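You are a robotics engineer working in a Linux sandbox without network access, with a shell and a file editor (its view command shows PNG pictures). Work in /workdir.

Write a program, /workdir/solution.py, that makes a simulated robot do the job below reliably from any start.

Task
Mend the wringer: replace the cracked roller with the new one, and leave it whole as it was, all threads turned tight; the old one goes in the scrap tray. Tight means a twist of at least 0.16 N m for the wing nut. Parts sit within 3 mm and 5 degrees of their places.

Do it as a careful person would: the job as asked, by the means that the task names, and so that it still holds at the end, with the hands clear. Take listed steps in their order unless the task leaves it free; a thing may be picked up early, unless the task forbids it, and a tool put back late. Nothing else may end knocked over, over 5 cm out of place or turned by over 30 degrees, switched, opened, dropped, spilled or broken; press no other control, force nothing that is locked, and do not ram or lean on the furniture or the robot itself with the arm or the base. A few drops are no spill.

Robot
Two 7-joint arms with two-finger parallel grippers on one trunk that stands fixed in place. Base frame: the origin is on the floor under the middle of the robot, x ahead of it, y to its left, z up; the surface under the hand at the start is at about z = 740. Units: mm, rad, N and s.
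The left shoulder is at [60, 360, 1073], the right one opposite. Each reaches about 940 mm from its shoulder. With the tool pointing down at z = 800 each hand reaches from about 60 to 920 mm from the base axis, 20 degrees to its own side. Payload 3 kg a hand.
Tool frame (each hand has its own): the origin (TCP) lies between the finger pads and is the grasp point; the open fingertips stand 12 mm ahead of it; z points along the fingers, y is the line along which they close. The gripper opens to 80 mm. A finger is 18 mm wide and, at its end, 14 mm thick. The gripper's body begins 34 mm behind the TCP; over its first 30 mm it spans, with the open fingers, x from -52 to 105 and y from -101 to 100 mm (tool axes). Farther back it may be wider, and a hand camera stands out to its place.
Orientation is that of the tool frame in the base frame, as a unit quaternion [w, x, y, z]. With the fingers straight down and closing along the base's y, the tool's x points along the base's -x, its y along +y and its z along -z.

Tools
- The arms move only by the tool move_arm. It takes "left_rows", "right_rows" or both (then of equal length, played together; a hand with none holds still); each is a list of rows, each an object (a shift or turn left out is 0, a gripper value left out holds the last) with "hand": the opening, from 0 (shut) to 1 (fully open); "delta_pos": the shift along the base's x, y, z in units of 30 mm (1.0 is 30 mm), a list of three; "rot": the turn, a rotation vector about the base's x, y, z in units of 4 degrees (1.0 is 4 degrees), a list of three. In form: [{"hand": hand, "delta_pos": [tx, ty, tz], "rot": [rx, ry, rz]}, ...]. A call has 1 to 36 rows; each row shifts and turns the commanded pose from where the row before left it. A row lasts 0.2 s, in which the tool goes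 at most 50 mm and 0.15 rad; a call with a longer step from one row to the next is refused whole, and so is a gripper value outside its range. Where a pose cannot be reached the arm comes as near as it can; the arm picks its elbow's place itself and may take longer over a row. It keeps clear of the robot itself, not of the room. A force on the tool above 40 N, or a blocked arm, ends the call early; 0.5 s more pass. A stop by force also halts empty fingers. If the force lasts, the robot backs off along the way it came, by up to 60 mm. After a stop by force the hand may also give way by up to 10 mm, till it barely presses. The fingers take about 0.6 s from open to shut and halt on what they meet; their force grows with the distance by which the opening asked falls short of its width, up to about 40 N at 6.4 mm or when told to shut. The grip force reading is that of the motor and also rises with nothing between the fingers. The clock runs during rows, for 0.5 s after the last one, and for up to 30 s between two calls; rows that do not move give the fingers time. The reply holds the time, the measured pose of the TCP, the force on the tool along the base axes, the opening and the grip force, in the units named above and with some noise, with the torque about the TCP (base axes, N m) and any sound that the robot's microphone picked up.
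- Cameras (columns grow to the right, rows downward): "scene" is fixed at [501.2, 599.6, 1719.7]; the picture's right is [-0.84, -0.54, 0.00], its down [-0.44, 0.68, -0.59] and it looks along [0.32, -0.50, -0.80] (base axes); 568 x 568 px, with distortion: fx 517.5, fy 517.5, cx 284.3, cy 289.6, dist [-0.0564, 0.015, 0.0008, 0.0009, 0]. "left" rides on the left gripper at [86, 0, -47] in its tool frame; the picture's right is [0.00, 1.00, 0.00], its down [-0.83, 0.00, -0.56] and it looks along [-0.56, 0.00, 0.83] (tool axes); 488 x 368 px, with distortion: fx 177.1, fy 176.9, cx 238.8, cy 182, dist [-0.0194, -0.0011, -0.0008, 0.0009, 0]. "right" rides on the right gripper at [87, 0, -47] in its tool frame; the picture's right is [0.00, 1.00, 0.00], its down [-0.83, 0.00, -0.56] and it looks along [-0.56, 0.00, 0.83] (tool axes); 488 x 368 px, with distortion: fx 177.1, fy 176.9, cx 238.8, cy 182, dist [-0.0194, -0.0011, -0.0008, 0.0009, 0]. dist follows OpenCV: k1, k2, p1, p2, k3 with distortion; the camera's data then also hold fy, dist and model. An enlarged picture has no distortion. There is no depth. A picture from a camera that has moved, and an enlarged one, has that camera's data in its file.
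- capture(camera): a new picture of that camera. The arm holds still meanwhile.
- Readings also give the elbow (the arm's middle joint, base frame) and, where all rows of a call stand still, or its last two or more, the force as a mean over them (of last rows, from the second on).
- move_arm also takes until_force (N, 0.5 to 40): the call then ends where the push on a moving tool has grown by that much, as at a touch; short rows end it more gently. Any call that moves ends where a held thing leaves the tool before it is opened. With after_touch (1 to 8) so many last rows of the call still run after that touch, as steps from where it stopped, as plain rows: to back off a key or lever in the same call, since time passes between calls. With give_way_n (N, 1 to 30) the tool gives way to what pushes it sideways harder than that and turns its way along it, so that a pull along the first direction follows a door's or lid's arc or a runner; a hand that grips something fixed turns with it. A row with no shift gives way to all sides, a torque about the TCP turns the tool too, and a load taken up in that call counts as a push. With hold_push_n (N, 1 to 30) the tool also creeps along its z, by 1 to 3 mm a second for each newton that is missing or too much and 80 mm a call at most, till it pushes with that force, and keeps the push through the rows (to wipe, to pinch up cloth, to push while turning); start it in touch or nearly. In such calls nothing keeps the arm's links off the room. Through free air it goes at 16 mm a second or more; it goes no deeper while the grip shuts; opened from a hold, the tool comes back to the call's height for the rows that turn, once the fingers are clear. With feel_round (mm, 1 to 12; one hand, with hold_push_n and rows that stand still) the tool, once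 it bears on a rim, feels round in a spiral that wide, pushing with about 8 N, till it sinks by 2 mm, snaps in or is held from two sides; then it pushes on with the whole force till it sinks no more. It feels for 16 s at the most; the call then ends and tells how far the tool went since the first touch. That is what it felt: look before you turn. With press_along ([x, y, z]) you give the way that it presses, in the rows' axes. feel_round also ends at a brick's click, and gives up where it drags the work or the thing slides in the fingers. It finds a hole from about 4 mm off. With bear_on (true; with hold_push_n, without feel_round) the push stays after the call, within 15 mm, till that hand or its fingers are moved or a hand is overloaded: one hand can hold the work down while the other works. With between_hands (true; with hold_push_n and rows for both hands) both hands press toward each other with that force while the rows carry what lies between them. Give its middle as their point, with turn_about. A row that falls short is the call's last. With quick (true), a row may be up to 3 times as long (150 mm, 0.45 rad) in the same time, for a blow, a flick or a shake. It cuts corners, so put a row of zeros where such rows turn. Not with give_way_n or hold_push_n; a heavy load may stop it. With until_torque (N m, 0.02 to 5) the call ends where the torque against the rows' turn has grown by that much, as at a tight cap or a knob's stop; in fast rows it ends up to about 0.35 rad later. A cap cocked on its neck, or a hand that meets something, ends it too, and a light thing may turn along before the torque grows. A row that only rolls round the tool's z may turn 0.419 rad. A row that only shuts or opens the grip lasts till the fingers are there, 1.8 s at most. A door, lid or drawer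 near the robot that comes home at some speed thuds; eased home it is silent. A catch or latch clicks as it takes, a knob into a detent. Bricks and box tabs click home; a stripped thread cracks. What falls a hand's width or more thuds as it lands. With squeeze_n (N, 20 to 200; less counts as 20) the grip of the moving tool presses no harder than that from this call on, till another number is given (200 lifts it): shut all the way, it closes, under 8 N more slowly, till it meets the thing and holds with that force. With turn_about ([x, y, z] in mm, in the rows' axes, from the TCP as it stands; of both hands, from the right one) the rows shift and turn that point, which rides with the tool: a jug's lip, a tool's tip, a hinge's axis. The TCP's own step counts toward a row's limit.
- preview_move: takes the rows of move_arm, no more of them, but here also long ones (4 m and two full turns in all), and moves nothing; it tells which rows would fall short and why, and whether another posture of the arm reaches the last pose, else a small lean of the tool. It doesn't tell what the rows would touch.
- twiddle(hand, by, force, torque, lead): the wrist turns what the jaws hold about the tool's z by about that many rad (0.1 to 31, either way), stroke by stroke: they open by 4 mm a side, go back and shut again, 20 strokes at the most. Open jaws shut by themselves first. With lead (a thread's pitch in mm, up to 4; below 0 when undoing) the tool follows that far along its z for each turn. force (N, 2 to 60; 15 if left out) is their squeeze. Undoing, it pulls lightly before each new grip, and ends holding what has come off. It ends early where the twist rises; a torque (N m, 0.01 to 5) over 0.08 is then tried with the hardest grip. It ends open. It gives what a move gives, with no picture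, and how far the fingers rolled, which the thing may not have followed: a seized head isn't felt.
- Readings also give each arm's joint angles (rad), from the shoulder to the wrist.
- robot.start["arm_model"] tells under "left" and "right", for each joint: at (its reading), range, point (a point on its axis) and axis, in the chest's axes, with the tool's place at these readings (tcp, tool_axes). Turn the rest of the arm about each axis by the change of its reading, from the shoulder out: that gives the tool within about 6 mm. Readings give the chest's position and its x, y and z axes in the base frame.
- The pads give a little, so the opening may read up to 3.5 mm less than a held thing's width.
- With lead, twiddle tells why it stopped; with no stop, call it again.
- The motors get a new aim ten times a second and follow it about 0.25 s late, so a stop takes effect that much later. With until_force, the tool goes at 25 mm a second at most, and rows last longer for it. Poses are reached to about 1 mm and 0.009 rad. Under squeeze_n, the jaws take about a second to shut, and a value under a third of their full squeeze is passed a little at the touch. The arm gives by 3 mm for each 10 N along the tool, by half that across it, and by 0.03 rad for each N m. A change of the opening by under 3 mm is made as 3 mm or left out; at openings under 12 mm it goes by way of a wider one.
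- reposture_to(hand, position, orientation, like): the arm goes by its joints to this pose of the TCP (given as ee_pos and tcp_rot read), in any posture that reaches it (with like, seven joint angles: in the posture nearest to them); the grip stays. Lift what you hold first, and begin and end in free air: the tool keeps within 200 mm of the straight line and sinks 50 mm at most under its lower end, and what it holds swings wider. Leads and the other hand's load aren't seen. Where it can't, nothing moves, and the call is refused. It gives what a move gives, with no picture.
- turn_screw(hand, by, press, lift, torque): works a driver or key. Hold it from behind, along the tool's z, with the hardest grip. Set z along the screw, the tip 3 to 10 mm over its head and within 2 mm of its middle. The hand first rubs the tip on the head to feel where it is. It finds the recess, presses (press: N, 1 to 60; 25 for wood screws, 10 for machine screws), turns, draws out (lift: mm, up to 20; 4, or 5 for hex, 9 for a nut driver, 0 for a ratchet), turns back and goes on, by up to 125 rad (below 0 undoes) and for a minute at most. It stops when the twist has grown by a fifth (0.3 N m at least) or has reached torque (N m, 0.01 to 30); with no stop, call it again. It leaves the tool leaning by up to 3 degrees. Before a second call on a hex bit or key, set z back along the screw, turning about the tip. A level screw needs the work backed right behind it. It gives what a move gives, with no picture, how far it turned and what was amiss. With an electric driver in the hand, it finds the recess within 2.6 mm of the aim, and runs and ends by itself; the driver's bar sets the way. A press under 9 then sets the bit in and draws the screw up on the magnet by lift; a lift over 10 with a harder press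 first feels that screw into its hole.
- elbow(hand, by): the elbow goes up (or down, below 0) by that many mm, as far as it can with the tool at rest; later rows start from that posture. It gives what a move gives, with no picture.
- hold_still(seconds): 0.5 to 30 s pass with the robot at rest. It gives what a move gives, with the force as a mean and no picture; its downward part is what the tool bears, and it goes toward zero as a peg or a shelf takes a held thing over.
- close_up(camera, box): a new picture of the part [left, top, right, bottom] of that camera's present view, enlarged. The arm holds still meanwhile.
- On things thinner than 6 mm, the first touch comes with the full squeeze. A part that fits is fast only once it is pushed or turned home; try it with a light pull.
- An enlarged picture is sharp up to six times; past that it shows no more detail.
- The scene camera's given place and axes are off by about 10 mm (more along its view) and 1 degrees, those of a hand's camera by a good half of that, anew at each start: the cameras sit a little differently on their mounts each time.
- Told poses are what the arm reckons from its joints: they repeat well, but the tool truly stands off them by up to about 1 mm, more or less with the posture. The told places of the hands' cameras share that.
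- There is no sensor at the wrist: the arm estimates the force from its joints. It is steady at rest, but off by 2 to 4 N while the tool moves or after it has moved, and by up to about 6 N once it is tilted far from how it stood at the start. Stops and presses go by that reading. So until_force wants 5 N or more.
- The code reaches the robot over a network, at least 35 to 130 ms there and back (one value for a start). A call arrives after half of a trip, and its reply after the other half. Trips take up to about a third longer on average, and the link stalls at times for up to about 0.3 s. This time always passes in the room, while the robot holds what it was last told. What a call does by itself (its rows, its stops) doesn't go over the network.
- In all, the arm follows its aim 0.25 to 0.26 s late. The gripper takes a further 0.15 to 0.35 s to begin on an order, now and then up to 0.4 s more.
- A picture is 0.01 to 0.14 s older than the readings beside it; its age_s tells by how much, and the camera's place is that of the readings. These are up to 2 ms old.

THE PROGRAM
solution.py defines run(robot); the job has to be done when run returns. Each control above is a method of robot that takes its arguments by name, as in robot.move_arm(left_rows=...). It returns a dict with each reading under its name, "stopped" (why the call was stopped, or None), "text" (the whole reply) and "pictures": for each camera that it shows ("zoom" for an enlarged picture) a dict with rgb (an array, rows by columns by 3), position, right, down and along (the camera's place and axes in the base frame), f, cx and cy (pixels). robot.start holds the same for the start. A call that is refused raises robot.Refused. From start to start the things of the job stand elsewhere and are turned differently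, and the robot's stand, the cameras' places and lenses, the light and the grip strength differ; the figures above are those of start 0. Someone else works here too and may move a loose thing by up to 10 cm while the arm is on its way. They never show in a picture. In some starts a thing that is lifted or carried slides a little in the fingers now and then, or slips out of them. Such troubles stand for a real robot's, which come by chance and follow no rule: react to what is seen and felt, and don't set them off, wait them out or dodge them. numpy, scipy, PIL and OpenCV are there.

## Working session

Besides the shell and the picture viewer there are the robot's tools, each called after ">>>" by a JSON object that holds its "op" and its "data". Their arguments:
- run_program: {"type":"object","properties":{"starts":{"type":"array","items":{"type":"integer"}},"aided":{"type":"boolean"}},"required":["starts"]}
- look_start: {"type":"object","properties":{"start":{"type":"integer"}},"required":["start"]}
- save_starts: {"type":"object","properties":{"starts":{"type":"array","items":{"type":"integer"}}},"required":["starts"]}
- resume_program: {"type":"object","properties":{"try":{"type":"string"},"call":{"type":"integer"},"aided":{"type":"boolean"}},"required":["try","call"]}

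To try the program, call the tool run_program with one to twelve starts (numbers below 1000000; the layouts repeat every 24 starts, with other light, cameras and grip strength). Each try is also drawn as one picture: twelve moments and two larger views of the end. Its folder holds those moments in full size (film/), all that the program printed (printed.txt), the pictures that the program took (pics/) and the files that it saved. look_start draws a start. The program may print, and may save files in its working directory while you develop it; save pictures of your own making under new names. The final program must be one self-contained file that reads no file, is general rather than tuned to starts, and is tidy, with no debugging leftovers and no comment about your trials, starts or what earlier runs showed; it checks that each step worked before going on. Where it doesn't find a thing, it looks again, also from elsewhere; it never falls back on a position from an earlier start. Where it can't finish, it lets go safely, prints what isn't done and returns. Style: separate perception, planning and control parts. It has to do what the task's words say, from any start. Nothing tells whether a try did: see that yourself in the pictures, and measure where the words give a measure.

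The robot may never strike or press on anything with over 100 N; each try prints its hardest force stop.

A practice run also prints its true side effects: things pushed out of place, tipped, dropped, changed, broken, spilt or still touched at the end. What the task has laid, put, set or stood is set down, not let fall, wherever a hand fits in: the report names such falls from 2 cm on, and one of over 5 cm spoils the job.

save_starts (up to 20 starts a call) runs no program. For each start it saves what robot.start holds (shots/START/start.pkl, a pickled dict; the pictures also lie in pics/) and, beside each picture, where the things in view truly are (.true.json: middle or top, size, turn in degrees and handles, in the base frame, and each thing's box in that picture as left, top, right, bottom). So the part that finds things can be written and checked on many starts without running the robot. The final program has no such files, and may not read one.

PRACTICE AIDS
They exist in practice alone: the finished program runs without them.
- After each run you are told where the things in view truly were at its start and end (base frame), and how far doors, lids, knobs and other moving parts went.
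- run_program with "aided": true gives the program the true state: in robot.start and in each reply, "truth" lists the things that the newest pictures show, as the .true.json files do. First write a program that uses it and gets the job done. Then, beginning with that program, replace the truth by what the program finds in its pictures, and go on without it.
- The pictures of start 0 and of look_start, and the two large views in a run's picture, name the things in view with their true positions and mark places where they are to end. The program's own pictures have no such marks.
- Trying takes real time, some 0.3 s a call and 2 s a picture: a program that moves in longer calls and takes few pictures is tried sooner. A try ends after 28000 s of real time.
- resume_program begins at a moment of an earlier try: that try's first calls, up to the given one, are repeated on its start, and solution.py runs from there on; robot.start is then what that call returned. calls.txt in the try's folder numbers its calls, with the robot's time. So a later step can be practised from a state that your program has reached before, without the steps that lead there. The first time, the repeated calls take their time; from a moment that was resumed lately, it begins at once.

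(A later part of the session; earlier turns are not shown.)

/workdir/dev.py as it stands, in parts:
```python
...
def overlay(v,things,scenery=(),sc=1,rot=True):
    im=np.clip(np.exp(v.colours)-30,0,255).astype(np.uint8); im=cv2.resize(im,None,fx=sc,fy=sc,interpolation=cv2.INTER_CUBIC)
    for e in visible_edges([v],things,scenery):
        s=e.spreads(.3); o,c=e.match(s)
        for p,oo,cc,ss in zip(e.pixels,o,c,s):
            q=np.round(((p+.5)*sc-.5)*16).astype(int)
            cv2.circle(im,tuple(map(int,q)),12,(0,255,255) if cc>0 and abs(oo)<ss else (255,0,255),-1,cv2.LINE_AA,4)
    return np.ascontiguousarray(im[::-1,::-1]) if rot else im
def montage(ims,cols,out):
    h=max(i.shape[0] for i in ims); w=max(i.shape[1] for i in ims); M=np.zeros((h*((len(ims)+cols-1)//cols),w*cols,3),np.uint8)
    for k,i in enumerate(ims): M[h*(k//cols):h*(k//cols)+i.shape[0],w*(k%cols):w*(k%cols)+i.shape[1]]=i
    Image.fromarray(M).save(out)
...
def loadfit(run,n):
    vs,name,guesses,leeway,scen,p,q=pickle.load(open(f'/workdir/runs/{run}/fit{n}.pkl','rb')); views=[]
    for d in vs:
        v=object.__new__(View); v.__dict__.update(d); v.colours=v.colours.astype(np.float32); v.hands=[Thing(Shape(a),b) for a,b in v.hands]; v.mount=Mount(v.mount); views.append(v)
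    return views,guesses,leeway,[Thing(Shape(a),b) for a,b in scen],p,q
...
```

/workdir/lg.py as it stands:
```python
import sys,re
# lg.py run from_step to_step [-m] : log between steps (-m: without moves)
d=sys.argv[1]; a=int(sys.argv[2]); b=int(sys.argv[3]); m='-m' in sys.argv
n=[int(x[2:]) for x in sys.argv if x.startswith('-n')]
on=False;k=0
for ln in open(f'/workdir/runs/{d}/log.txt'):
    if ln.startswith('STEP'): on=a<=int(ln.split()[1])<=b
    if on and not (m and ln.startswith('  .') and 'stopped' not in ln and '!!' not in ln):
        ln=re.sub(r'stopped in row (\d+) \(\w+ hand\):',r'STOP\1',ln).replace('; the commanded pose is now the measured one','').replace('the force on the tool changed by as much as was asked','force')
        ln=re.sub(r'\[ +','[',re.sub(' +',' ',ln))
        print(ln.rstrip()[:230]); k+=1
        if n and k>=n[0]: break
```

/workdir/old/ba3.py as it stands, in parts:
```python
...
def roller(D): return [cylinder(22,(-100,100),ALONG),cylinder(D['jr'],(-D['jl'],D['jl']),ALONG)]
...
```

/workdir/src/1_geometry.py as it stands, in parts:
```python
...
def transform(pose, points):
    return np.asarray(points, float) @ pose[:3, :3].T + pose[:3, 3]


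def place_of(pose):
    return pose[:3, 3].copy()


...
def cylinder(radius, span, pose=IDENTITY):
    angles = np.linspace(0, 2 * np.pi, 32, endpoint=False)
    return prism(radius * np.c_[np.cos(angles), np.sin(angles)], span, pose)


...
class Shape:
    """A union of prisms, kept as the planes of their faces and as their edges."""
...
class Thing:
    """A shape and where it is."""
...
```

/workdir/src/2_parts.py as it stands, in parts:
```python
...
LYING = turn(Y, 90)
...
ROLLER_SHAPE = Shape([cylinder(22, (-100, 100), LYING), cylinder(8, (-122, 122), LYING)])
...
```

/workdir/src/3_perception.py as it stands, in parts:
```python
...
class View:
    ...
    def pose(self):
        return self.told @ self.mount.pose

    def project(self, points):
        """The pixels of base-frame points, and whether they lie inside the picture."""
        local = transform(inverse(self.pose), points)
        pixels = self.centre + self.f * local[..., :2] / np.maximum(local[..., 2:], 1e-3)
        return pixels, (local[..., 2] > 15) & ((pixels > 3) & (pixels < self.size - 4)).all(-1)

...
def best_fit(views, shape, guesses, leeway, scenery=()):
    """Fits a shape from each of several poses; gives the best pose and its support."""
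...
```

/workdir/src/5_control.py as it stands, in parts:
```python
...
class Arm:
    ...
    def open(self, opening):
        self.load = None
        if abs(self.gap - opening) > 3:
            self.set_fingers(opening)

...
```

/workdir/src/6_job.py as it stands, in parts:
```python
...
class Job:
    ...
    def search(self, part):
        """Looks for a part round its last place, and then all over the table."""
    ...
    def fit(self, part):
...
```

```bash
cd /workdir; sed -n 306,368p runs/037_start102/log.txt | cut -c1-190; cat > /tmp/a.py <<'E'
exec(open('/workdir/dev.py').read())
ims=[np.array(Image.open(f'/workdir/runs/037_start102/fit{n}.jpg')) for n in (86,87,88,95)]
ims=[cv2.resize(i,None,fx=min(1,600/i.shape[1] if k else 1200/i.shape[1]),fy=min(1,600/i.shape[1] if k else 1200/i.shape[1])) for k,i in enumerate(ims)]
montage(ims,2,'/workdir/v/a.png')
E
python3 /tmp/a.py
```

```text
Setback (fit the bearing yoke): the bearing yoke slipped out of the fingers.
  .301 t536 l n1 [748.7 493.3 835.1] y-49.7 F[2.2 2.2 1.8] Tz0.17 g53.8 j7=-0.89 
  .302 t538 l n4 [748.4 492.9 879.9] y-49.6 F[-0.6 -0.5  1.8] Tz-0.01 g53.8 j7=-0.91 
  .304 t540 l n11 [682.9 496.6 970.2] y-0.1 F[-0.6 -0.6  2.3] Tz-0.07 g53.8 j7=-0.14 
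  fit58 sightings yoke q=0.30 [743.2 584.4 762.6|128.6 p-1.8 r-1.4] from [755.6 597.1 762.5|124.0 p0.0 r0.0] n1 0.1s
  fit59 sightings yoke q=0.53 [762.4 590.3 753.8|130.2 p0.6 r88.3] from [755.6 597.1 752.5|124.0 p0.0 r90.0] n2 0.2s
  fit60 sightings yoke q=0.23 [757.5 603.6 759.1|-49.6 p-1.0 r0.6] from [755.6 597.1 762.5|124.0 p0.0 r0.0] n2 0.2s
  fit61 sightings yoke q=0.50 [778.0 539.8 766.1|132.1 p3.3 r-2.9] from [793.3 550.0 762.5|128.0 p0.0 r0.0] n1 0.1s
  fit62 sightings yoke q=0.95 [792.2 556.8 751.9|129.9 p0.1 r89.0] from [793.3 550.0 752.5|128.0 p0.0 r90.0] n2 0.2s
  fit63 sightings yoke q=0.35 [796.1 555.5 760.1|-50.0 p-0.3 r-1.3] from [793.3 550.0 762.5|128.0 p0.0 r0.0] n2 0.2s
  fit64 sightings yoke q=0.23 [707.5 627.2 762.2|129.7 p0.1 r0.1] from [717.8 622.3 762.5|140.0 p0.0 r0.0] n1 0.1s
  fit65 sightings yoke q=0.22 [714.1 627.2 751.7|132.2 p2.8 r86.6] from [717.8 622.3 752.5|140.0 p0.0 r90.0] n2 0.2s
  fit66 sightings yoke q=0.23 [731.2 634.3 759.7|-48.2 p-3.1 r0.6] from [717.8 622.3 762.5|140.0 p0.0 r0.0] n2 0.2s
  fit67 sightings yoke q=0.06 [650.6 295.5 762.2|135.6 p0.5 r-0.0] from [651.8 295.4 762.5|136.0 p0.0 r0.0] n1 0.1s
  fit68 sightings yoke q=0.10 [652.2 296.1 752.6|135.1 p-0.9 r89.1] from [651.8 295.4 752.5|136.0 p0.0 r90.0] n2 0.2s
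  fit69 sightings yoke q=0.07 [653.2 297.0 762.3|-44.7 p0.1 r-0.0] from [651.8 295.4 762.5|136.0 p0.0 r0.0] n2 0.2s
  .311 t547 l n13 [783.8 589.9 946.2] y-70.2 F[ 1.  -2.9  1.2] Tz0.12 g53.8 j7=-1.32 
  fit70 <genexpr> yoke q=0.94 [792.0 556.7 752.1|129.9 p0.1 r88.4] from [792.2 556.8 751.9|129.9 p0.1 r89.0] n1 0.2s
  .313 t554 l n1 [783.7 589.8 946.2] y-70.2 F[ 1.1 -3.1  1.4] Tz0.13 g37.8 j7=-1.32 
  .314 t559 l n22 [689.2 620.3 819.1] y39.9 F[1.9 1.1 0.8] Tz0.06 g37.8 j7=0.41 
  fit71 confirm yoke q=0.76 [791.2 556.2 752.3|129.5 p-0.1 r88.8] from [792.0 556.7 753.3|129.9 p0.1 r88.4] n1 0.1s
  .316 t561 l n4 [700.9 631.  783.5] y39.4 F[-0.1 -2.1  1.6] Tz0.23 g37.8 j7=0.39 
  .317 t564 l n14 [710.  639.8 754.5] y39.5 F[ 0.6 -1.   2.8] Tz0.17 g37.8 j7=0.38 stopped in row 14 (left hand): the force on the tool changed by as much as was asked; the commanded pose no
  .318 t565 l n2 [711.7 637.3 754.5] y39.5 F[0.6 0.4 1.6] Tz0.13 g37.8 j7=0.39 
  .319 t567 l n1 [711.6 637.4 754.5] y39.5 F[0.4 0.6 1.3] Tz0.14 g16.0 j7=0.39 
  .320 t570 l n12 [711.2 637.1 780. ] y39.4 F[ 2.5 -0.5  0.9] Tz0.15 g16.0 j7=0.38 
  fit72 inspect_grip yoke q=0.92 [793.8 557.1 777.2|129.9 p0.1 r88.3] from [791.3 555.1 777.4|129.5 p0.2 r88.7] n5 0.4s
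  .322 t574 l n10 [658.2 611.3 785.5] y74.4 F[-0.4 -1.3  3.3] Tz0.07 g16.0 j7=0.99 
  fit73 inspect_grip yoke q=0.89 [771.4 592.7 781.9|165.2 p0.3 r89.7] from [771.4 592.6 782.1|164.8 p0.2 r89.6] n5 0.5s
  .324 t575 l n2 [658.2 611.3 785.5] y74.4 F[-0.3 -1.3  3.3] Tz0.07 g16.0 j7=0.99 
  .325 t579 l n15 [658.2 611.4 755.4] y74.4 F[ 1.4 -0.7  4. ] Tz0.07 g16.0 j7=0.99 stopped in row 13 (left hand): the force on the tool changed by as much as was asked; the commanded pose no
  .326 t580 l n1 [658.1 611.6 755.4] y74.4 F[ 0.5 -0.7  2.9] Tz0.16 g28.1 j7=0.98 
  .327 t582 l n7 [655.8 602.  766.4] y74.4 F[ 0.  -1.3  0.2] Tz0.04 g28.1 j7=0.99 
  .328 t584 l n6 [648.  575.1 831.1] y74.4 F[ 1.7 -0.7  1. ] Tz0.15 g28.1 j7=1.03 
  .330 t588 l n17 [706.7 596.6 971.2] y0.1 F[0.3 0.8 2.3] Tz0.14 g28.1 j7=-0.38 
  fit74 sightings yoke q=0.31 [690.9 621.8 762.3|167.7 p0.3 r-0.1] from [691.1 621.7 762.5|168.0 p0.0 r0.0] n1 0.1s
  fit75 sightings yoke q=0.38 [690.1 642.4 754.3|-16.2 p0.9 r88.9] from [691.1 621.7 752.5|168.0 p0.0 rnan] n2 0.2s
  fit76 sightings yoke q=0.38 [677.6 631.3 759.2|-15.0 p-2.8 r0.7] from [691.1 621.7 762.5|168.0 p0.0 r0.0] n2 0.2s
  fit77 sightings yoke q=0.51 [774.2 600.2 762.4|163.9 p-1.5 r-0.4] from [772.8 599.7 762.5|164.0 p0.0 r0.0] n1 0.1s
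  fit78 sightings yoke q=0.80 [771.2 588.6 752.5|164.2 p0.3 r89.5] from [772.8 599.7 752.5|164.0 p0.0 rnan] n2 0.2s
  fit79 sightings yoke q=0.55 [775.7 601.9 761.4|163.4 p-3.4 r1.8] from [772.8 599.7 762.5|164.0 p0.0 r0.0] n2 0.2s
  fit80 sightings yoke q=0.29 [695.4 695.3 762.9|-0.4 p0.5 r0.0] from [697.4 697.1 762.5|0.0 p0.0 r0.0] n1 0.1s
  fit81 sightings yoke q=0.26 [697.8 693.3 752.4|179.8 p-0.2 r89.8] from [697.4 697.1 752.5|0.0 p0.0 r90.0] n2 0.2s
  fit82 sightings yoke q=0.28 [693.8 708.7 762.8|179.1 p-1.8 r0.4] from [697.4 697.1 762.5|0.0 p0.0 r0.0] n2 0.2s
  fit83 sightings yoke q=0.29 [571.2 583.8 763.7|89.9 p-0.9 r1.4] from [596.8 593.4 762.5|76.0 p0.0 r0.0] n1 0.1s
  fit84 sightings yoke q=0.28 [588.4 591.9 751.9|-90.4 p-1.5 r88.5] from [596.8 593.4 752.5|76.0 p0.0 r90.0] n2 0.2s
  fit85 sightings yoke q=0.06 [595.6 595.7 762.5|-102.6 p0.0 r-0.1] from [596.8 593.4 762.5|76.0 p0.0 r0.0] n2 0.2s
  .337 t593 l n5 [706.7 603.2 938.7] y-9.8 F[ 0.  -2.5  1.3] Tz0.04 g28.1 j7=-0.57 
  fit86 <genexpr> yoke q=0.88 [771.4 589.5 752.5|164.1 p0.3 r85.9] from [771.2 588.6 752.5|164.2 p0.3 r89.5] n1 0.1s
  .339 t597 l n1 [706.6 603.2 938.6] y-9.8 F[ 0.  -2.6  1.3] Tz0.05 g37.8 j7=-0.57 
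  .340 t601 l n19 [667.6 642.9 827.8] y-106.1 F[ 0.5 -0.1  2.3] Tz-0.09 g37.8 j7=-2.40 
  fit87 confirm yoke q=0.67 [773.6 594.7 754.4|164.7 p-0.4 r86.6] from [771.4 589.5 754.7|164.1 p0.3 r85.9] n1 0.1s
  .342 t603 l n4 [665.1 631.4 792.1] y-105.1 F[-0.7  0.2  3.8] Tz-0.03 g37.8 j7=-2.41 
  .343 t605 l n13 [663.6 625.3 778.3] y-104.9 F[0.  0.2 3. ] Tz-0.06 g37.8 j7=-2.41 stopped in row 9 (left hand): the force on the tool changed by as much as was asked; the commanded pose no
Setback (fit the bearing yoke): the fingers met something beside the bearing yoke.
  .344 t606 l n1 [663.6 625.2 778.2] y-104.9 F[-0.1  0.1  2.5] Tz-0.09 g53.8 j7=-2.41 
  .345 t608 l n5 [667.5 644.5 818. ] y-105.3 F[ 1.3 -1.8  1.5] Tz-0.04 g53.8 j7=-2.41 
  .346 t612 l n1 [667.6 644.5 818. ] y-105.3 F[ 1.2 -1.8  1.6] Tz-0.04 g37.8 j7=-2.41 
  .347 t613 l n4 [668.  648.8 826.5] y-105.3 F[ 0.4 -1.4  1.2] Tz0.12 g37.8 j7=-2.41 
  fit88 confirm yoke q=0.82 [773.4 595.3 754.8|164.8 p-0.3 r87.8] from [773.6 594.7 754.4|164.7 p-0.4 r86.6] n1 0.1s
  .349 t615 l n4 [664.3 633.  792.9] y-105.4 F[0.1 0.6 2.6] Tz0.02 g37.8 j7=-2.41 
  .350 t617 l n13 [663.  626.1 778.5] y-105.3 F[-0.2  0.6  2.3] Tz0.00 g37.8 j7=-2.42 stopped in row 10 (left hand): the force on the tool changed by as much as was asked; the commanded pose
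Setback (fit the bearing yoke): the fingers met something beside the bearing yoke.
```

View /workdir/v/a.png

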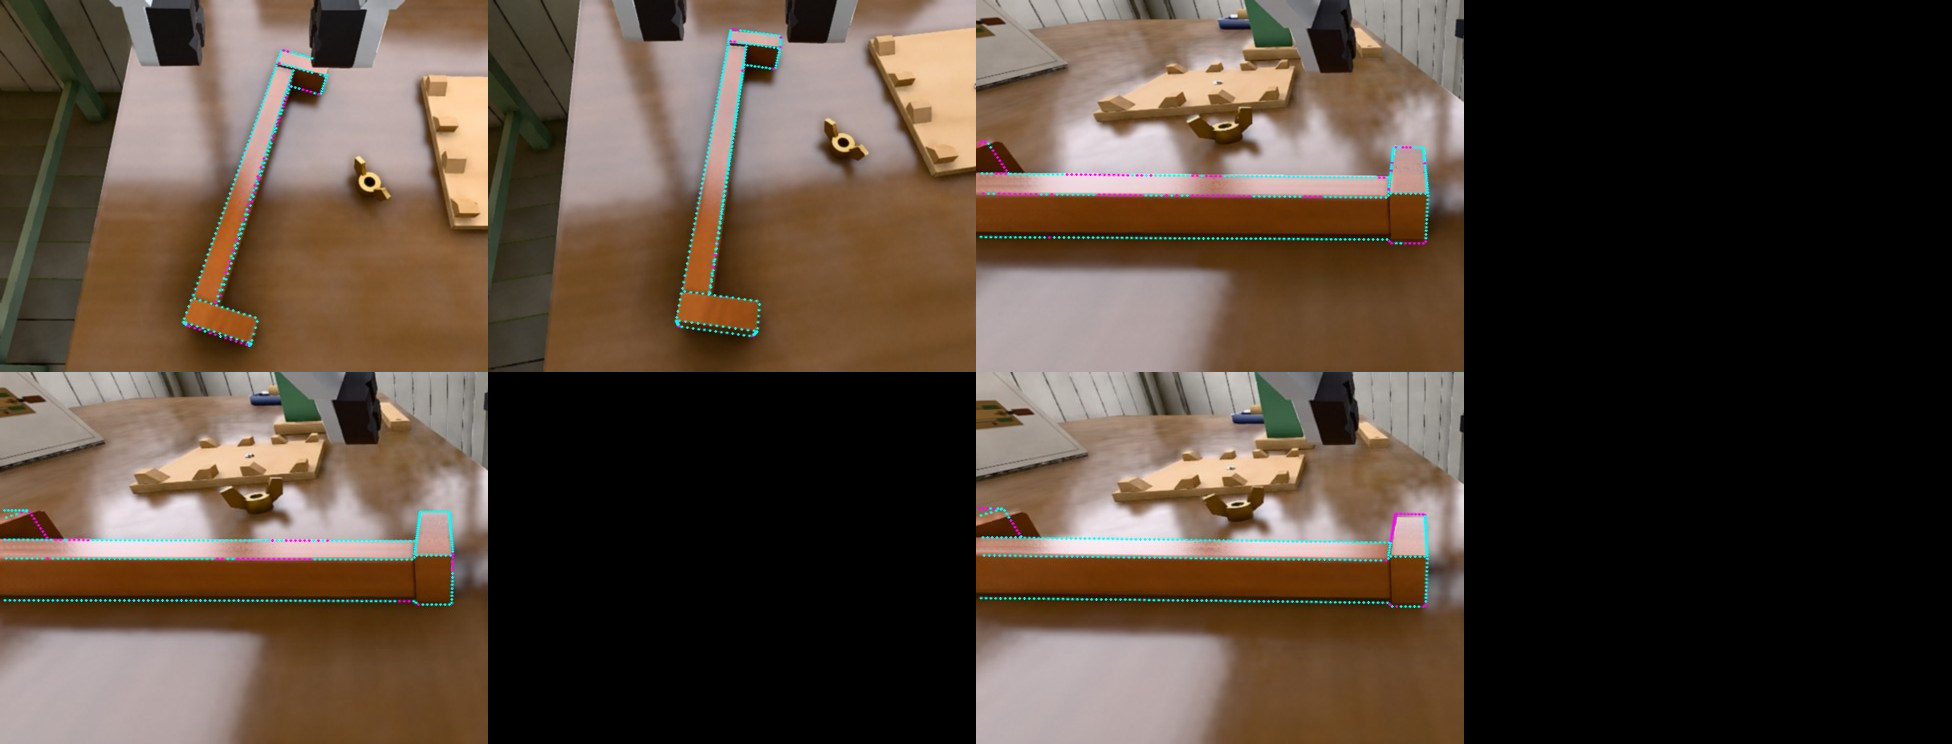

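```bash
cd /workdir; python3 lg.py 037_start106 6 6 | cut -c1-170 | head -70; cat /tmp/st.py
```

```text
STEP 6 fit the new roller call 264 t=472.1
 .265 t479 r n24 [558.9 -400. 1090.1] y-0.2 F[-1.3 -0.3 0.3] Tz0.06 g55.5 j7=-0.08
 .266 t481 l n1 [559.8 400.7 1090.2] y-0.3 F[0.1 -0.2 1.4] Tz-0.09 g66.0 j7=-0.08
 .267 t485 l n18 [684.5 393.7 832.4] y-101.8 F[1.1 -0.5 -1.8] Tz-0.08 g66.0 j7=-1.76
 fit50 confirm roller q=1.00 [696.9 404.4 760.0|78.6 p-0.2 r-6.0] from [694.1 402.3 760.7|78.0 p-1.1 r-6.0] n2 0.2s
 .269 t487 l n4 [691.1 393.3 793.2] y-101.4 F[0.5 -0.8 -0.7] Tz0.13 g66.0 j7=-1.73
 .270 t490 l n14 [694.3 393.2 761.3] y-101.4 F[0.1 -0.2 0.7] Tz0.12 g66.0 j7=-1.72
 .271 t492 l n1 [694.1 393.6 761.3] y-101.5 F[-1.1 0.2 1.9] Tz-0.33 g43.4 j7=-1.72
 .272 t495 l n12 [694.2 393. 785.3] y-101.5 F[1.1 -0.2 -5.5] Tz0.01 g43.4 j7=-1.72
 fit51 inspect_grip roller q=0.98 [696.8 403.7 784.1|78.6 p-0.2 r-6.0] from [697.6 403.6 784.3|78.6 p-0.2 r-6.0] n5 0.4s
 .274 t503 l n32 [770.1 37.3 920. ] y-90.2 F[0.9 0.5 -5.1] Tz-0.17 g43.4 j7=-1.04
 fit52 inspect_grip roller q=0.89 [770.7 48.4 919.2|90.0 p0.1 r-6.2] from [771.6 48.4 919.4|90.0 p0.1 r-6.2] n5 0.4s
 .276 t504 l n2 [770.2 37.4 920.2] y-90.2 F[1. 0.5 -5. ] Tz-0.16 g43.4 j7=-1.04
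 .278 t509 r n17 [764.8 -121.9 1006.2] y85.2 F[-0.9 -0.4 0. ] Tz0.02 g55.5 j7=-1.11
 .281 t512 r n13 [621.9 -132.4 1027.9] y25.0 F[-0.8 0.5 -0.1] Tz-0.03 g55.5 j7=-0.04
 fit53 sight roller q=0.76 [771.1 48.9 920.7|89.9 p-0.0 r-6.2] from [770.2 48.4 918.9|89.9 p0.1 r-6.2] n1 0.1s
 .283 t514 l n3 [769.8 37.8 904.7] y-90.2 F[0.2 0.3 -5. ] Tz-0.02 g43.4 j7=-1.03
 .284 t518 l n23 [769.4 38.4 851.2] y-89.6 F[2. 2.1 -3.2] Tz0.08 g43.1 j7=-1.02 STOP17 force; the commanded pose now lies on the row's line, as far along as t
 .285 t519 l n10 [769.4 38.4 851.1] y-89.6 F[0.8 0.7 -3.1] Tz0.07 g43.1 j7=-1.02 STOP5 force; the commanded pose now lies on the row's line, as far along as th
 .286 t520 l n4 [769.4 37.3 905.8] y-89.7 F[-0.6 0.1 -4.7] Tz-0.20 g43.1 j7=-1.03
 .287 t522 l n2 [769.5 37.3 904.7] y-90.2 F[-0.3 0. -4.6] Tz-0.11 g43.1 j7=-1.04
 .288 t524 l n23 [769.8 38. 885.6] y-90.1 F[1.5 0.4 -4.9] Tz-0.01 g43.1 j7=-1.03 STOP7 force; the commanded pose now lies on the row's line, as far along as th
 .289 t525 l n3 [770.2 37.4 906.3] y-90.2 F[-0.4 -0.1 -6.7] Tz-0.13 g43.1 j7=-1.04
 .290 t526 l n2 [769. 36. 904.8] y-89.7 F[-0.4 0.2 -5.9] Tz-0.18 g43.1 j7=-1.03
 .291 t528 l n24 [769.5 36.7 874. ] y-89.3 F[-0.1 0.2 -3.5] Tz-0.21 g43.1 j7=-1.01 STOP10 force; the commanded pose now lies on the row's line, as far along as t
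 .292 t530 l n16 [769.5 36.4 873.3] y-89.3 F[1.4 0.1 -2.7] Tz0.28 g43.1 j7=-1.01 STOP3 force; the commanded pose now lies on the row's line, as far along as th
 .293 t531 l n3 [768.5 36.2 906.7] y-89.8 F[0.4 -0.8 -5.3] Tz-0.15 g43.1 j7=-1.03
 .294 t532 l n2 [768. 36.5 905. ] y-90.2 F[-1.1 -0.4 -4.4] Tz-0.04 g43.1 j7=-1.03
 .295 t535 l n24 [767.9 37.2 873.9] y-90.1 F[-0.5 0.8 -4.1] Tz0.01 g43.1 j7=-1.03 STOP10 force; the commanded pose now lies on the row's line, as far along as t
 .296 t536 l n16 [768.7 36.6 873.7] y-89.7 F[0.3 1.3 -2.8] Tz0.30 g43.1 j7=-1.02 STOP4 force; the commanded pose now lies on the row's line, as far along as th
 .297 t537 l n3 [768.1 36.8 906.5] y-90.0 F[-0.9 -0.4 -5.3] Tz-0.14 g43.1 j7=-1.03
 .298 t538 l n2 [769.2 36.7 904.9] y-89.7 F[-3.3 -2.2 -4. ] Tz0.31 g43.1 j7=-1.02
 .299 t541 l n24 [769.6 38.6 876.9] y-89.9 F[-2.8 0.1 -5.7] Tz0.12 g43.1 j7=-1.03 STOP9 force; the commanded pose now lies on the row's line, as far along as th
 .300 t542 l n17 [769.8 38. 876. ] y-89.8 F[-2. 0.9 -6.1] Tz0.15 g43.1 j7=-1.03 STOP3 force; the commanded pose now lies on the row's line, as far along as th
 .301 t543 l n3 [770.4 37.5 906.8] y-90.3 F[-0.1 -0.8 -4.6] Tz0.03 g43.1 j7=-1.04
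 .302 t544 l n2 [769.4 38.7 906. ] y-90.3 F[0.1 -0.4 -3.9] Tz-0.16 g43.1 j7=-1.04
 .303 t548 l n24 [769.5 38.6 858.5] y-89.9 F[-1.4 -0.2 -3.7] Tz0.08 g43.1 j7=-1.01 STOP15 force; the commanded pose now lies on the row's line, as far along as t
 .304 t549 l n12 [769.4 38.5 857.7] y-89.9 F[-1.5 -0.5 -4.3] Tz0.01 g43.1 j7=-1.02 STOP4 force; the commanded pose now lies on the row's line, as far along as th
 .305 t550 l n4 [769.5 38.7 906.7] y-90.3 F[-0.7 -0.7 -5.1] Tz0.03 g43.1 j7=-1.04
 .306 t552 l n2 [769.8 35.2 905. ] y-90.3 F[-0.6 -0.4 -6.7] Tz-0.14 g43.1 j7=-1.03
 .307 t554 l n24 [769.7 35.9 877.2] y-89.6 F[-0.6 0.3 -5.4] Tz0.04 g43.1 j7=-1.02 STOP9 force; the commanded pose now lies on the row's line, as far along as th
 .308 t555 l n17 [769.4 36.2 873.5] y-89.5 F[1.7 0.6 -4.6] Tz0.13 g43.1 j7=-1.02 STOP4 force; the commanded pose now lies on the row's line, as far along as th
 .309 t557 l n3 [768.7 36.2 906.5] y-89.9 F[-1.5 1.1 -5.5] Tz0.17 g43.4 j7=-1.02
Setback (fit the new roller): the new roller does not go in.
 .310 t558 l n4 [769.4 35.6 937.1] y-90.3 F[-1.1 -0.1 -4.7] Tz-0.08 g43.4 j7=-1.03
 .311 t560 l n4 [769.8 37.1 918.8] y-90.3 F[-0.2 -0.4 -6. ] Tz0.00 g43.4 j7=-1.03
 fit54 inspect_grip roller q=0.95 [770.5 47.8 915.0|88.8 p-15.9 r-6.4] from [772.1 48.5 919.7|89.8 p0.1 r-6.3] n5 0.4s
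 .313 t562 l n4 [770.5 37.2 919.9] y-90.6 F[1.3 -0.5 -5.3] Tz-0.13 g43.4 j7=-0.96
 .315 t565 r n12 [764.6 -139.3 993. ] y85.0 F[-1.2 -0.2 0.2] Tz-0.15 g55.5 j7=-1.26
 .318 t568 r n11 [621.7 -132.9 1027.1] y25.4 F[-1.2 -0.9 -2. ] Tz0.00 g55.5 j7=-0.07
 fit55 sight roller q=0.74 [771.2 48.4 921.8|90.3 p0.0 r-6.2] from [770.0 48.6 919.2|90.3 p-0.2 r-6.2] n1 0.1s
 .320 t570 l n3 [770.1 37.1 903.7] y-90.6 F[0.3 -1.2 -4.6] Tz-0.08 g43.4 j7=-0.94
 .321 t572 l n23 [770.4 37.7 880.5] y-90.3 F[-0.1 1.4 -4.9] Tz0.09 g43.1 j7=-0.93 STOP8 force; the commanded pose now lies on the row's line, as far along as th
 .322 t573 l n3 [769.9 36.8 906.8] y-90.9 F[-0.5 0.2 -6.6] Tz-0.20 g43.1 j7=-0.95
 .323 t574 l n2 [769.9 38.6 903.4] y-90.9 F[-0.1 0.2 -5.9] Tz0.00 g43.1 j7=-0.95
 .324 t579 l n23 [769.5 38.4 842.5] y-91.0 F[1.9 -2. -2.3] Tz-0.16 g43.1 j7=-0.92 STOP20 force; the commanded pose now lies on the row's line, as far along as t
 .325 t580 l n1 [769.6 38.5 842.6] y-90.8 F[-0.1 -0.3 0.3] Tz-0.04 g55.2 j7=-0.93
 .326 t582 l n6 [762.2 18.1 909. ] y-91.0 F[0. -0.1 -1.2] Tz-0.16 g55.2 j7=-0.81
 .328 t584 r n5 [592.7 -147.1 1094.5] y25.3 F[-0.7 -0.8 0.1] Tz0.05 g55.5 j7=-0.16
 .331 t588 r n12 [759.4 -190.7 1063.4] y85.0 F[-1. -0.7 -0.7] Tz0.09 g55.5 j7=-1.28
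 fit56 sight roller q=1.00 [770.0 49.9 844.0|90.1 p0.3 r-6.2] from [770.0 49.7 844.2|90.0 p0.7 r-6.1] n1 0.1s
 done [770.0 49.9 844.0|90.1 p0.3 r-6.2] truth []
import glob,re
for d in sorted(glob.glob('/workdir/runs/02[4-9]*')+glob.glob('/workdir/runs/03[0-7]*')):
    try: L=open(d+'/log.txt').read()
    except: continue
    out=d[14:]
    cal=re.findall(r'CAL q=\S+ \[(\S+) (\S+) (\S+)\|(\S+)',L)
    if len(cal)<2: continue
    y0=round(float(cal[0][1])/50)*50
    out+=' cal '+' '.join(f"{float(c[1])-y0:+.1f}" for c in cal)
    for name in ('new roller','bearing yoke','pressure bar'):
        m=re.search(r'STEP \d+ fit the '+name+r'(.*?)(STEP|\Z)',L,re.S)
        if not m: continue
        b=m.group(1); i=b.find(' sight ')
        if i<0: continue
        n=len(re.findall(r'stopped in row',b[i:])); who=re.findall(r' ([lr]) n\d+',b[:i])[-1]
        s=re.findall(r' sight \w+ q=\S+ \[(\S+) (\S+) .*?from \[(\S+) (\S+)',b); tr=re.search(r'truth \[\(\[(\S+), (\S+),',b)
        out+=f" | {name[-4:]} w{who} n{n} d{float(s[0][1])-float(s[0][3]):+.1f} after{float(s[-1][1])-(float(cal[0][1])+float(cal[1][1]))/2:+.1f}"+(f" T{float(tr.group(2))-y0:+.0f}" if tr else '')
    print(out)
```

```bash
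cd /workdir; python3 lg.py 037_start100 6 6 | cut -c1-170 | sed -n 8,40p; python3 lg.py 037_start100 9 10 -m | cut -c1-170 | head -50
```

```text
 .268 t495 l n4 [836.5 336.7 802.9] y166.8 F[-0.3 -0.5 1.4] Tz-0.17 g65.9 j7=-3.14
 .269 t498 l n13 [836.8 336.6 771.3] y166.8 F[-0.4 -0.9 0.8] Tz-0.10 g65.9 j7=-3.14
 .270 t500 l n1 [836.5 336.3 771.3] y166.8 F[-4.4 0.7 0.1] Tz-0.11 g42.9 j7=-3.14
 .271 t503 l n12 [836.7 336.9 795.2] y166.8 F[1.4 0. -3.8] Tz-0.14 g42.9 j7=-3.14
 fit52 inspect_grip roller q=0.97 [847.2 333.9 793.4|167.0 p0.3 r-0.1] from [847.3 334.2 793.9|166.9 p0.2 r-0.1] n5 0.4s
 .273 t512 l n36 [678.3 -12.9 905.7] y-90.3 F[-0.3 -3. -3.5] Tz-0.07 g42.9 j7=-0.79
 .274 t515 l n8 [768.3 -12.2 919. ] y-90.3 F[-1.5 -0.7 -2.2] Tz-0.08 g42.9 j7=-0.92
 fit53 inspect_grip roller q=0.98 [768.0 -0.7 917.3|-90.2 p0.2 r12.1] from [767.7 -0.7 917.7|-90.3 p0.1 r12.1] n5 0.4s
 .276 t516 l n2 [767.7 -13.2 919.3] y-90.3 F[-0.5 1.1 -4.1] Tz-0.16 g42.9 j7=-0.92
 .278 t520 r n17 [757.7 -185.2 1010.3] y84.6 F[-0.2 1.1 -0.2] Tz0.00 g55.4 j7=-1.28
 .281 t523 r n11 [626.6 -173.5 1058.3] y24.9 F[1.1 0.2 -0.8] Tz-0.04 g55.4 j7=-0.17
 fit54 sight roller q=0.78 [769.1 0.4 917.0|-90.4 p0.2 r11.9] from [768.7 -0.8 918.4|-90.2 p-0.1 r11.9] n1 0.1s
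 .283 t525 l n2 [768.1 -14.2 906.9] y-89.9 F[1.4 -0.2 -3.1] Tz-0.13 g42.9 j7=-0.91
 .284 t527 l n23 [768.6 -12.9 883.7] y-89.8 F[-0.4 1. -2.7] Tz-0.07 g43.2 j7=-0.90 STOP8 force; the commanded pose now lies on the row's line, as far along as th
 .285 t528 l n3 [768.8 -14.1 909.1] y-90.3 F[0.7 -0.8 -3.3] Tz-0.20 g42.9 j7=-0.92
 .286 t529 l n2 [768.2 -13.4 907. ] y-90.3 F[-0.6 -1.5 -3. ] Tz-0.16 g42.9 j7=-0.92
 .287 t531 l n23 [768.1 -13. 884. ] y-90.4 F[-1.2 -1.7 -4.8] Tz-0.10 g42.9 j7=-0.90 STOP8 force; the commanded pose now lies on the row's line, as far along as th
 .288 t532 l n3 [768.3 -13.4 909.8] y-90.4 F[-0.5 -0.9 -3.1] Tz-0.02 g42.9 j7=-0.91
 .289 t533 l n2 [768.5 -15.4 907.9] y-90.3 F[-1.3 0.7 -5.3] Tz-0.01 g42.9 j7=-0.92
 .290 t535 l n24 [768.8 -15.2 895.5] y-90.2 F[-0.6 -1.2 -2.8] Tz0.01 g42.9 j7=-0.91 STOP5 force; the commanded pose now lies on the row's line, as far along as th
 .291 t536 l n2 [769. -15. 909.1] y-90.3 F[-0.1 0.6 -3.7] Tz-0.07 g42.9 j7=-0.92
 .292 t537 l n2 [767.1 -14.3 907.7] y-89.8 F[-1.6 -0.5 -3.4] Tz-0.05 g42.9 j7=-0.90
 .293 t539 l n24 [767.6 -12.8 877.1] y-89.8 F[2.2 2.9 -5. ] Tz-0.25 g42.9 j7=-0.89 STOP10 force; the commanded pose now lies on the row's line, as far along as t
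 .294 t541 l n16 [768.7 -12.6 870.3] y-89.7 F[1.5 0.5 -3.5] Tz0.00 g43.2 j7=-0.89 STOP5 force; the commanded pose now lies on the row's line, as far along as th
 .295 t542 l n3 [766.9 -14.4 909. ] y-90.2 F[-0.5 -0.7 -3.7] Tz-0.09 g43.2 j7=-0.91
 .296 t543 l n2 [768.1 -14.6 907.8] y-90.7 F[-1. -0.5 -2.5] Tz-0.19 g42.9 j7=-0.92
 .297 t545 l n24 [769.6 -14.1 891.2] y-90.1 F[-0.9 -0.5 -1.4] Tz0.16 g43.2 j7=-0.92 STOP7 force; the commanded pose now lies on the row's line, as far along as th
 .298 t546 l n2 [768.3 -14.5 909.4] y-90.2 F[-1. 0.2 -5.1] Tz0.01 g43.2 j7=-0.92
 .299 t547 l n2 [768.2 -12.2 907.2] y-90.2 F[1.4 -0.3 -3.4] Tz-0.02 g43.2 j7=-0.92
 .300 t552 l n23 [768.6 -12. 850.1] y-90.1 F[2.7 0.7 -2.7] Tz0.05 g43.2 j7=-0.89 STOP19 force; the commanded pose now lies on the row's line, as far along as t
 .301 t554 l n8 [768.5 -12.7 845.5] y-90.3 F[3.4 -3.9 -0.8] Tz0.49 g42.9 j7=-0.89 STOP8 force; the commanded pose now lies on the row's line, as far along as th
 .302 t556 l n1 [768.5 -12.7 845.7] y-90.3 F[-0.4 -0.6 1.3] Tz0.00 g55.0 j7=-0.89
 .303 t557 l n6 [753.3 -13.7 913.9] y-90.7 F[-1.3 0.7 -0.1] Tz-0.13 g55.0 j7=-0.90
STEP 9 screw on the left wing nut call 367 t=670.0
 fit66 confirm nut q=0.93 [663.9 201.7 749.7|-59.7 p-0.0 r-0.0] from [664.1 201.7 749.5|-59.6 p-0.0 r0.0] n1 0.1s
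 .373 t684 l n15 [663.8 201.3 752. ] y-59.8 F[-1.5 -0.4 1.7] Tz-0.07 g40.0 j7=-0.72 STOP15 force; the commanded pose now lies on the row's line, as far along as t
 fit67 inspect_grip nut q=0.93 [664.0 201.2 774.8|-59.6 p0.5 r-0.2] from [663.9 201.2 774.4|-59.7 p-0.0 r0.0] n3 0.4s
 fit68 inspect_grip nut q=0.96 [767.9 134.5 949.6|72.3 p0.1 r0.0] from [767.7 134.1 949.9|72.2 p0.0 r0.0] n3 0.4s
 .381 t702 l n14 [768.7 133.2 934. ] y72.6 F[0. -0.9 2.5] Tz-0.08 g16.0 j7=1.46 STOP9 force; the commanded pose now lies on the row's line, as far along as th
Setback (screw on the left wing nut): the thread of the left wing nut did not catch.
 fit69 inspect_grip nut q=0.98 [770.3 139.6 951.0|48.1 p-1.4 r-0.1] from [768.5 134.3 951.0|72.1 p0.1 r0.0] n3 0.4s
 .390 t726 l n14 [770.1 127.7 933.9] y96.0 F[2. -1.3 -4.3] Tz-0.13 g16.0 j7=1.89 STOP7 force; the commanded pose now lies on the row's line, as far along as th
Setback (screw on the left wing nut): the thread of the left wing nut did not catch.
 fit70 inspect_grip nut q=0.98 [769.6 134.7 952.6|49.4 p-0.1 r-0.1] from [769.4 134.0 952.8|48.3 p-0.2 r0.1] n3 0.4s
 .397 t748 l n14 [767.7 127.4 934. ] y71.3 F[-0.6 -0.5 1.9] Tz0.01 g16.0 j7=1.50 STOP10 force; the commanded pose now lies on the row's line, as far along as t
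 fit71 take_hold nut q=0.95 [769.0 133.4 931.4|141.6 p-0.0 r0.1] from [768.8 133.5 930.6|138.8 p0.0 r0.0] n6 1.3s
 done [769.0 133.4 927.2|26.1 p-0.1 r-0.1] truth []
STEP 10 screw on the right wing nut call 444 t=833.0
 fit72 confirm nut q=0.97 [663.3 -207.5 748.9|179.0 p0.1 r-0.3] from [663.3 -207.2 748.9|179.5 p0.4 r-0.3] n1 0.1s
 .450 t849 r n15 [663.2 -207.3 752.5] y-1.0 F[0.8 1.3 0.6] Tz0.32 g39.7 j7=0.34 STOP15 force; the commanded pose now lies on the row's line, as far along as
 fit73 inspect_grip nut q=0.97 [664.8 -207.5 774.1|179.1 p-0.6 r-0.1] from [663.9 -207.7 773.7|179.1 p0.1 r-0.3] n3 0.5s
 fit74 inspect_grip nut q=0.98 [769.5 -136.8 949.5|17.8 p-0.1 r-0.1] from [769.8 -136.7 949.8|17.7 p-0.1 r0.2] n3 0.4s
 .459 t869 r n14 [771.2 -133.5 935.6] y-162.4 F[-0.5 1.5 0.7] Tz0.22 g17.0 j7=-2.88 STOP9 force; the commanded pose now lies on the row's line, as far along as t
 fit75 take_hold nut q=0.92 [769.5 -134.0 930.8|102.0 p0.1 r-0.2] from [769.5 -134.0 930.0|107.7 p0.0 r0.0] n6 1.4s
 done [769.5 -134.0 927.2|152.1 p-0.0 r-0.2] truth []
```

```bash
cd /workdir; cat > /tmp/b.py <<'E'
exec(open('/workdir/dev.py').read())
import re
items=[]
for d in sorted(glob.glob('/workdir/runs/037*')):
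    L=open(d+'/log.txt').read()
    m=re.search(r'STEP \d+ fit the new roller(.*?)(STEP|\Z)',L,re.S)
    if not m: continue
    s=re.findall(r'fit(\d+) sight roller',m.group(1))
    if s: items.append((d.split('/')[-1],int(s[0])))
var={'base':(100,122,22,8),'a':(99.5,121.5,22,8),'b':(99,121,22,8),'c':(99,122,22,8),'d':(100,121,22,8),'e':(99,121,21.7,7.8),'f':(98.5,121,22,8)}
sh={k:Shape([cylinder(r,(-a,a),LYING),cylinder(r2,(-b,b),LYING)]) for k,(a,b,r,r2) in var.items()}
R={k:[] for k in var}
for run,n in items:
    views,g,lee,scen,p,q=loadfit(run,n); out=run
    for k in var:
        pp,qq=best_fit(views,sh[k],g,lee,scen); dv=place_of(pp)-place_of(g[0]); R[k].append((qq,*dv)); out+=f' | {k} {qq:.2f} {dv[1]:+.1f}'
    print(out, 'watcher y', round(views[0].pose[1,3]))
for k in var: print(k,np.mean(R[k],0),np.std(R[k],0))
E
python3 /tmp/b.py
```

```text
037_start100 | base 0.78 +1.1 | a 0.78 +0.6 | b 0.78 +0.1 | c 0.79 +0.3 | d 0.74 +1.1 | e 0.74 -0.2 | f 0.81 -0.4 watcher y -273
037_start101 | base 0.74 -2.9 | a 0.75 -3.5 | b 0.74 -3.9 | c 0.74 -3.9 | d 0.77 -3.3 | e 0.76 -4.4 | f 0.80 -4.5 watcher y -225
037_start102 | base 0.69 -0.7 | a 0.69 -1.2 | b 0.68 -1.7 | c 0.72 -1.4 | d 0.67 -0.5 | e 0.62 -1.9 | f 0.71 -1.9 watcher y -224
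037_start103 | base 0.79 +2.3 | a 0.77 +1.2 | b 0.78 +0.8 | c 0.80 +1.9 | d 0.76 +1.3 | e 0.71 +0.7 | f 0.82 +1.0 watcher y -322
037_start105 | base 0.70 -7.0 | a 0.72 -7.6 | b 0.73 -8.1 | c 0.70 -7.2 | d 0.71 -7.1 | e 0.65 -8.0 | f 0.74 -8.3 watcher y -323
037_start106 | base 0.76 +0.4 | a 0.77 -0.1 | b 0.76 -0.6 | c 0.76 -0.2 | d 0.65 -1.2 | e 0.64 -1.8 | f 0.75 -0.8 watcher y -224
037_start107 | base 0.60 -0.2 | a 0.60 -0.6 | b 0.60 -1.1 | c 0.64 -1.1 | d 0.63 +0.2 | e 0.63 -2.5 | f 0.62 -1.5 watcher y -272
037_start96 | base 0.79 -0.3 | a 0.78 -0.8 | b 0.79 -1.3 | c 0.76 -1.2 | d 0.77 -2.4 | e 0.72 -3.2 | f 0.80 -1.7 watcher y -271
037_start97 | base 0.77 +1.6 | a 0.77 +1.1 | b 0.78 +0.6 | c 0.77 +1.1 | d 0.72 +0.9 | e 0.65 -0.3 | f 0.77 +0.5 watcher y -272
037_start98 | base 0.72 -1.4 | a 0.72 -2.0 | b 0.72 -2.5 | c 0.72 -2.1 | d 0.70 -1.3 | e 0.71 -2.9 | f 0.71 -2.7 watcher y -224
037_start99 | base 0.77 +2.6 | a 0.76 +2.1 | b 0.77 +1.6 | c 0.75 +2.1 | d 0.70 +0.9 | e 0.64 +0.4 | f 0.76 +1.5 watcher y -274
base [ 0.74  0.16 -0.41 -0.37] [0.06 0.52 2.61 1.12]
a [ 0.74  0.15 -0.97 -0.16] [0.05 0.47 2.58 1.29]
b [ 0.74  0.18 -1.46 -0.16] [0.05 0.44 2.58 1.32]
c [ 0.74  0.16 -1.05 -0.41] [0.04 0.45 2.58 1.12]
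d [ 0.71  0.08 -1.05 -0.03] [0.05 0.42 2.39 0.96]
e [ 0.68 -0.09 -2.18  0.18] [0.05 0.4  2.39 1.32]
f [ 0.75  0.18 -1.7  -0.41] [0.06 0.52 2.65 1.14]
```

```bash
cd /workdir; cat > /tmp/c.py <<'E'
exec(open('/workdir/dev.py').read())
ims=[]
for run,n in (('037_start100',54),('037_start106',53)):
    views,g,lee,scen,p,q=loadfit(run,n)
    for v in views:
        sc=3
        im=overlay(v,[Thing(ROLLER_SHAPE,p)],scen,sc=sc,rot=False)
        e=np.sign(p[1,0])*-1
        c=v.project(transform(p,(e*105,0,0)))[0]*sc
        x0,y0=int(max(c[0]-380,0)),int(max(c[1]-330,0))
        ims.append(np.ascontiguousarray(im[y0:y0+660,x0:x0+760][::-1,::-1])); print(v.f,v.size,np.linalg.norm(place_of(v.pose)-transform(p,(e*105,0,0))))
montage(ims,2,'/workdir/v/a.png')
E
python3 /tmp/c.py
```

```text
368.9 [488 372] 204.45828725930875
500.4 [488 372] 292.9324463500885
368.9 [488 372] 203.22807987751125
508.4 [488 372] 292.77992212990273
```

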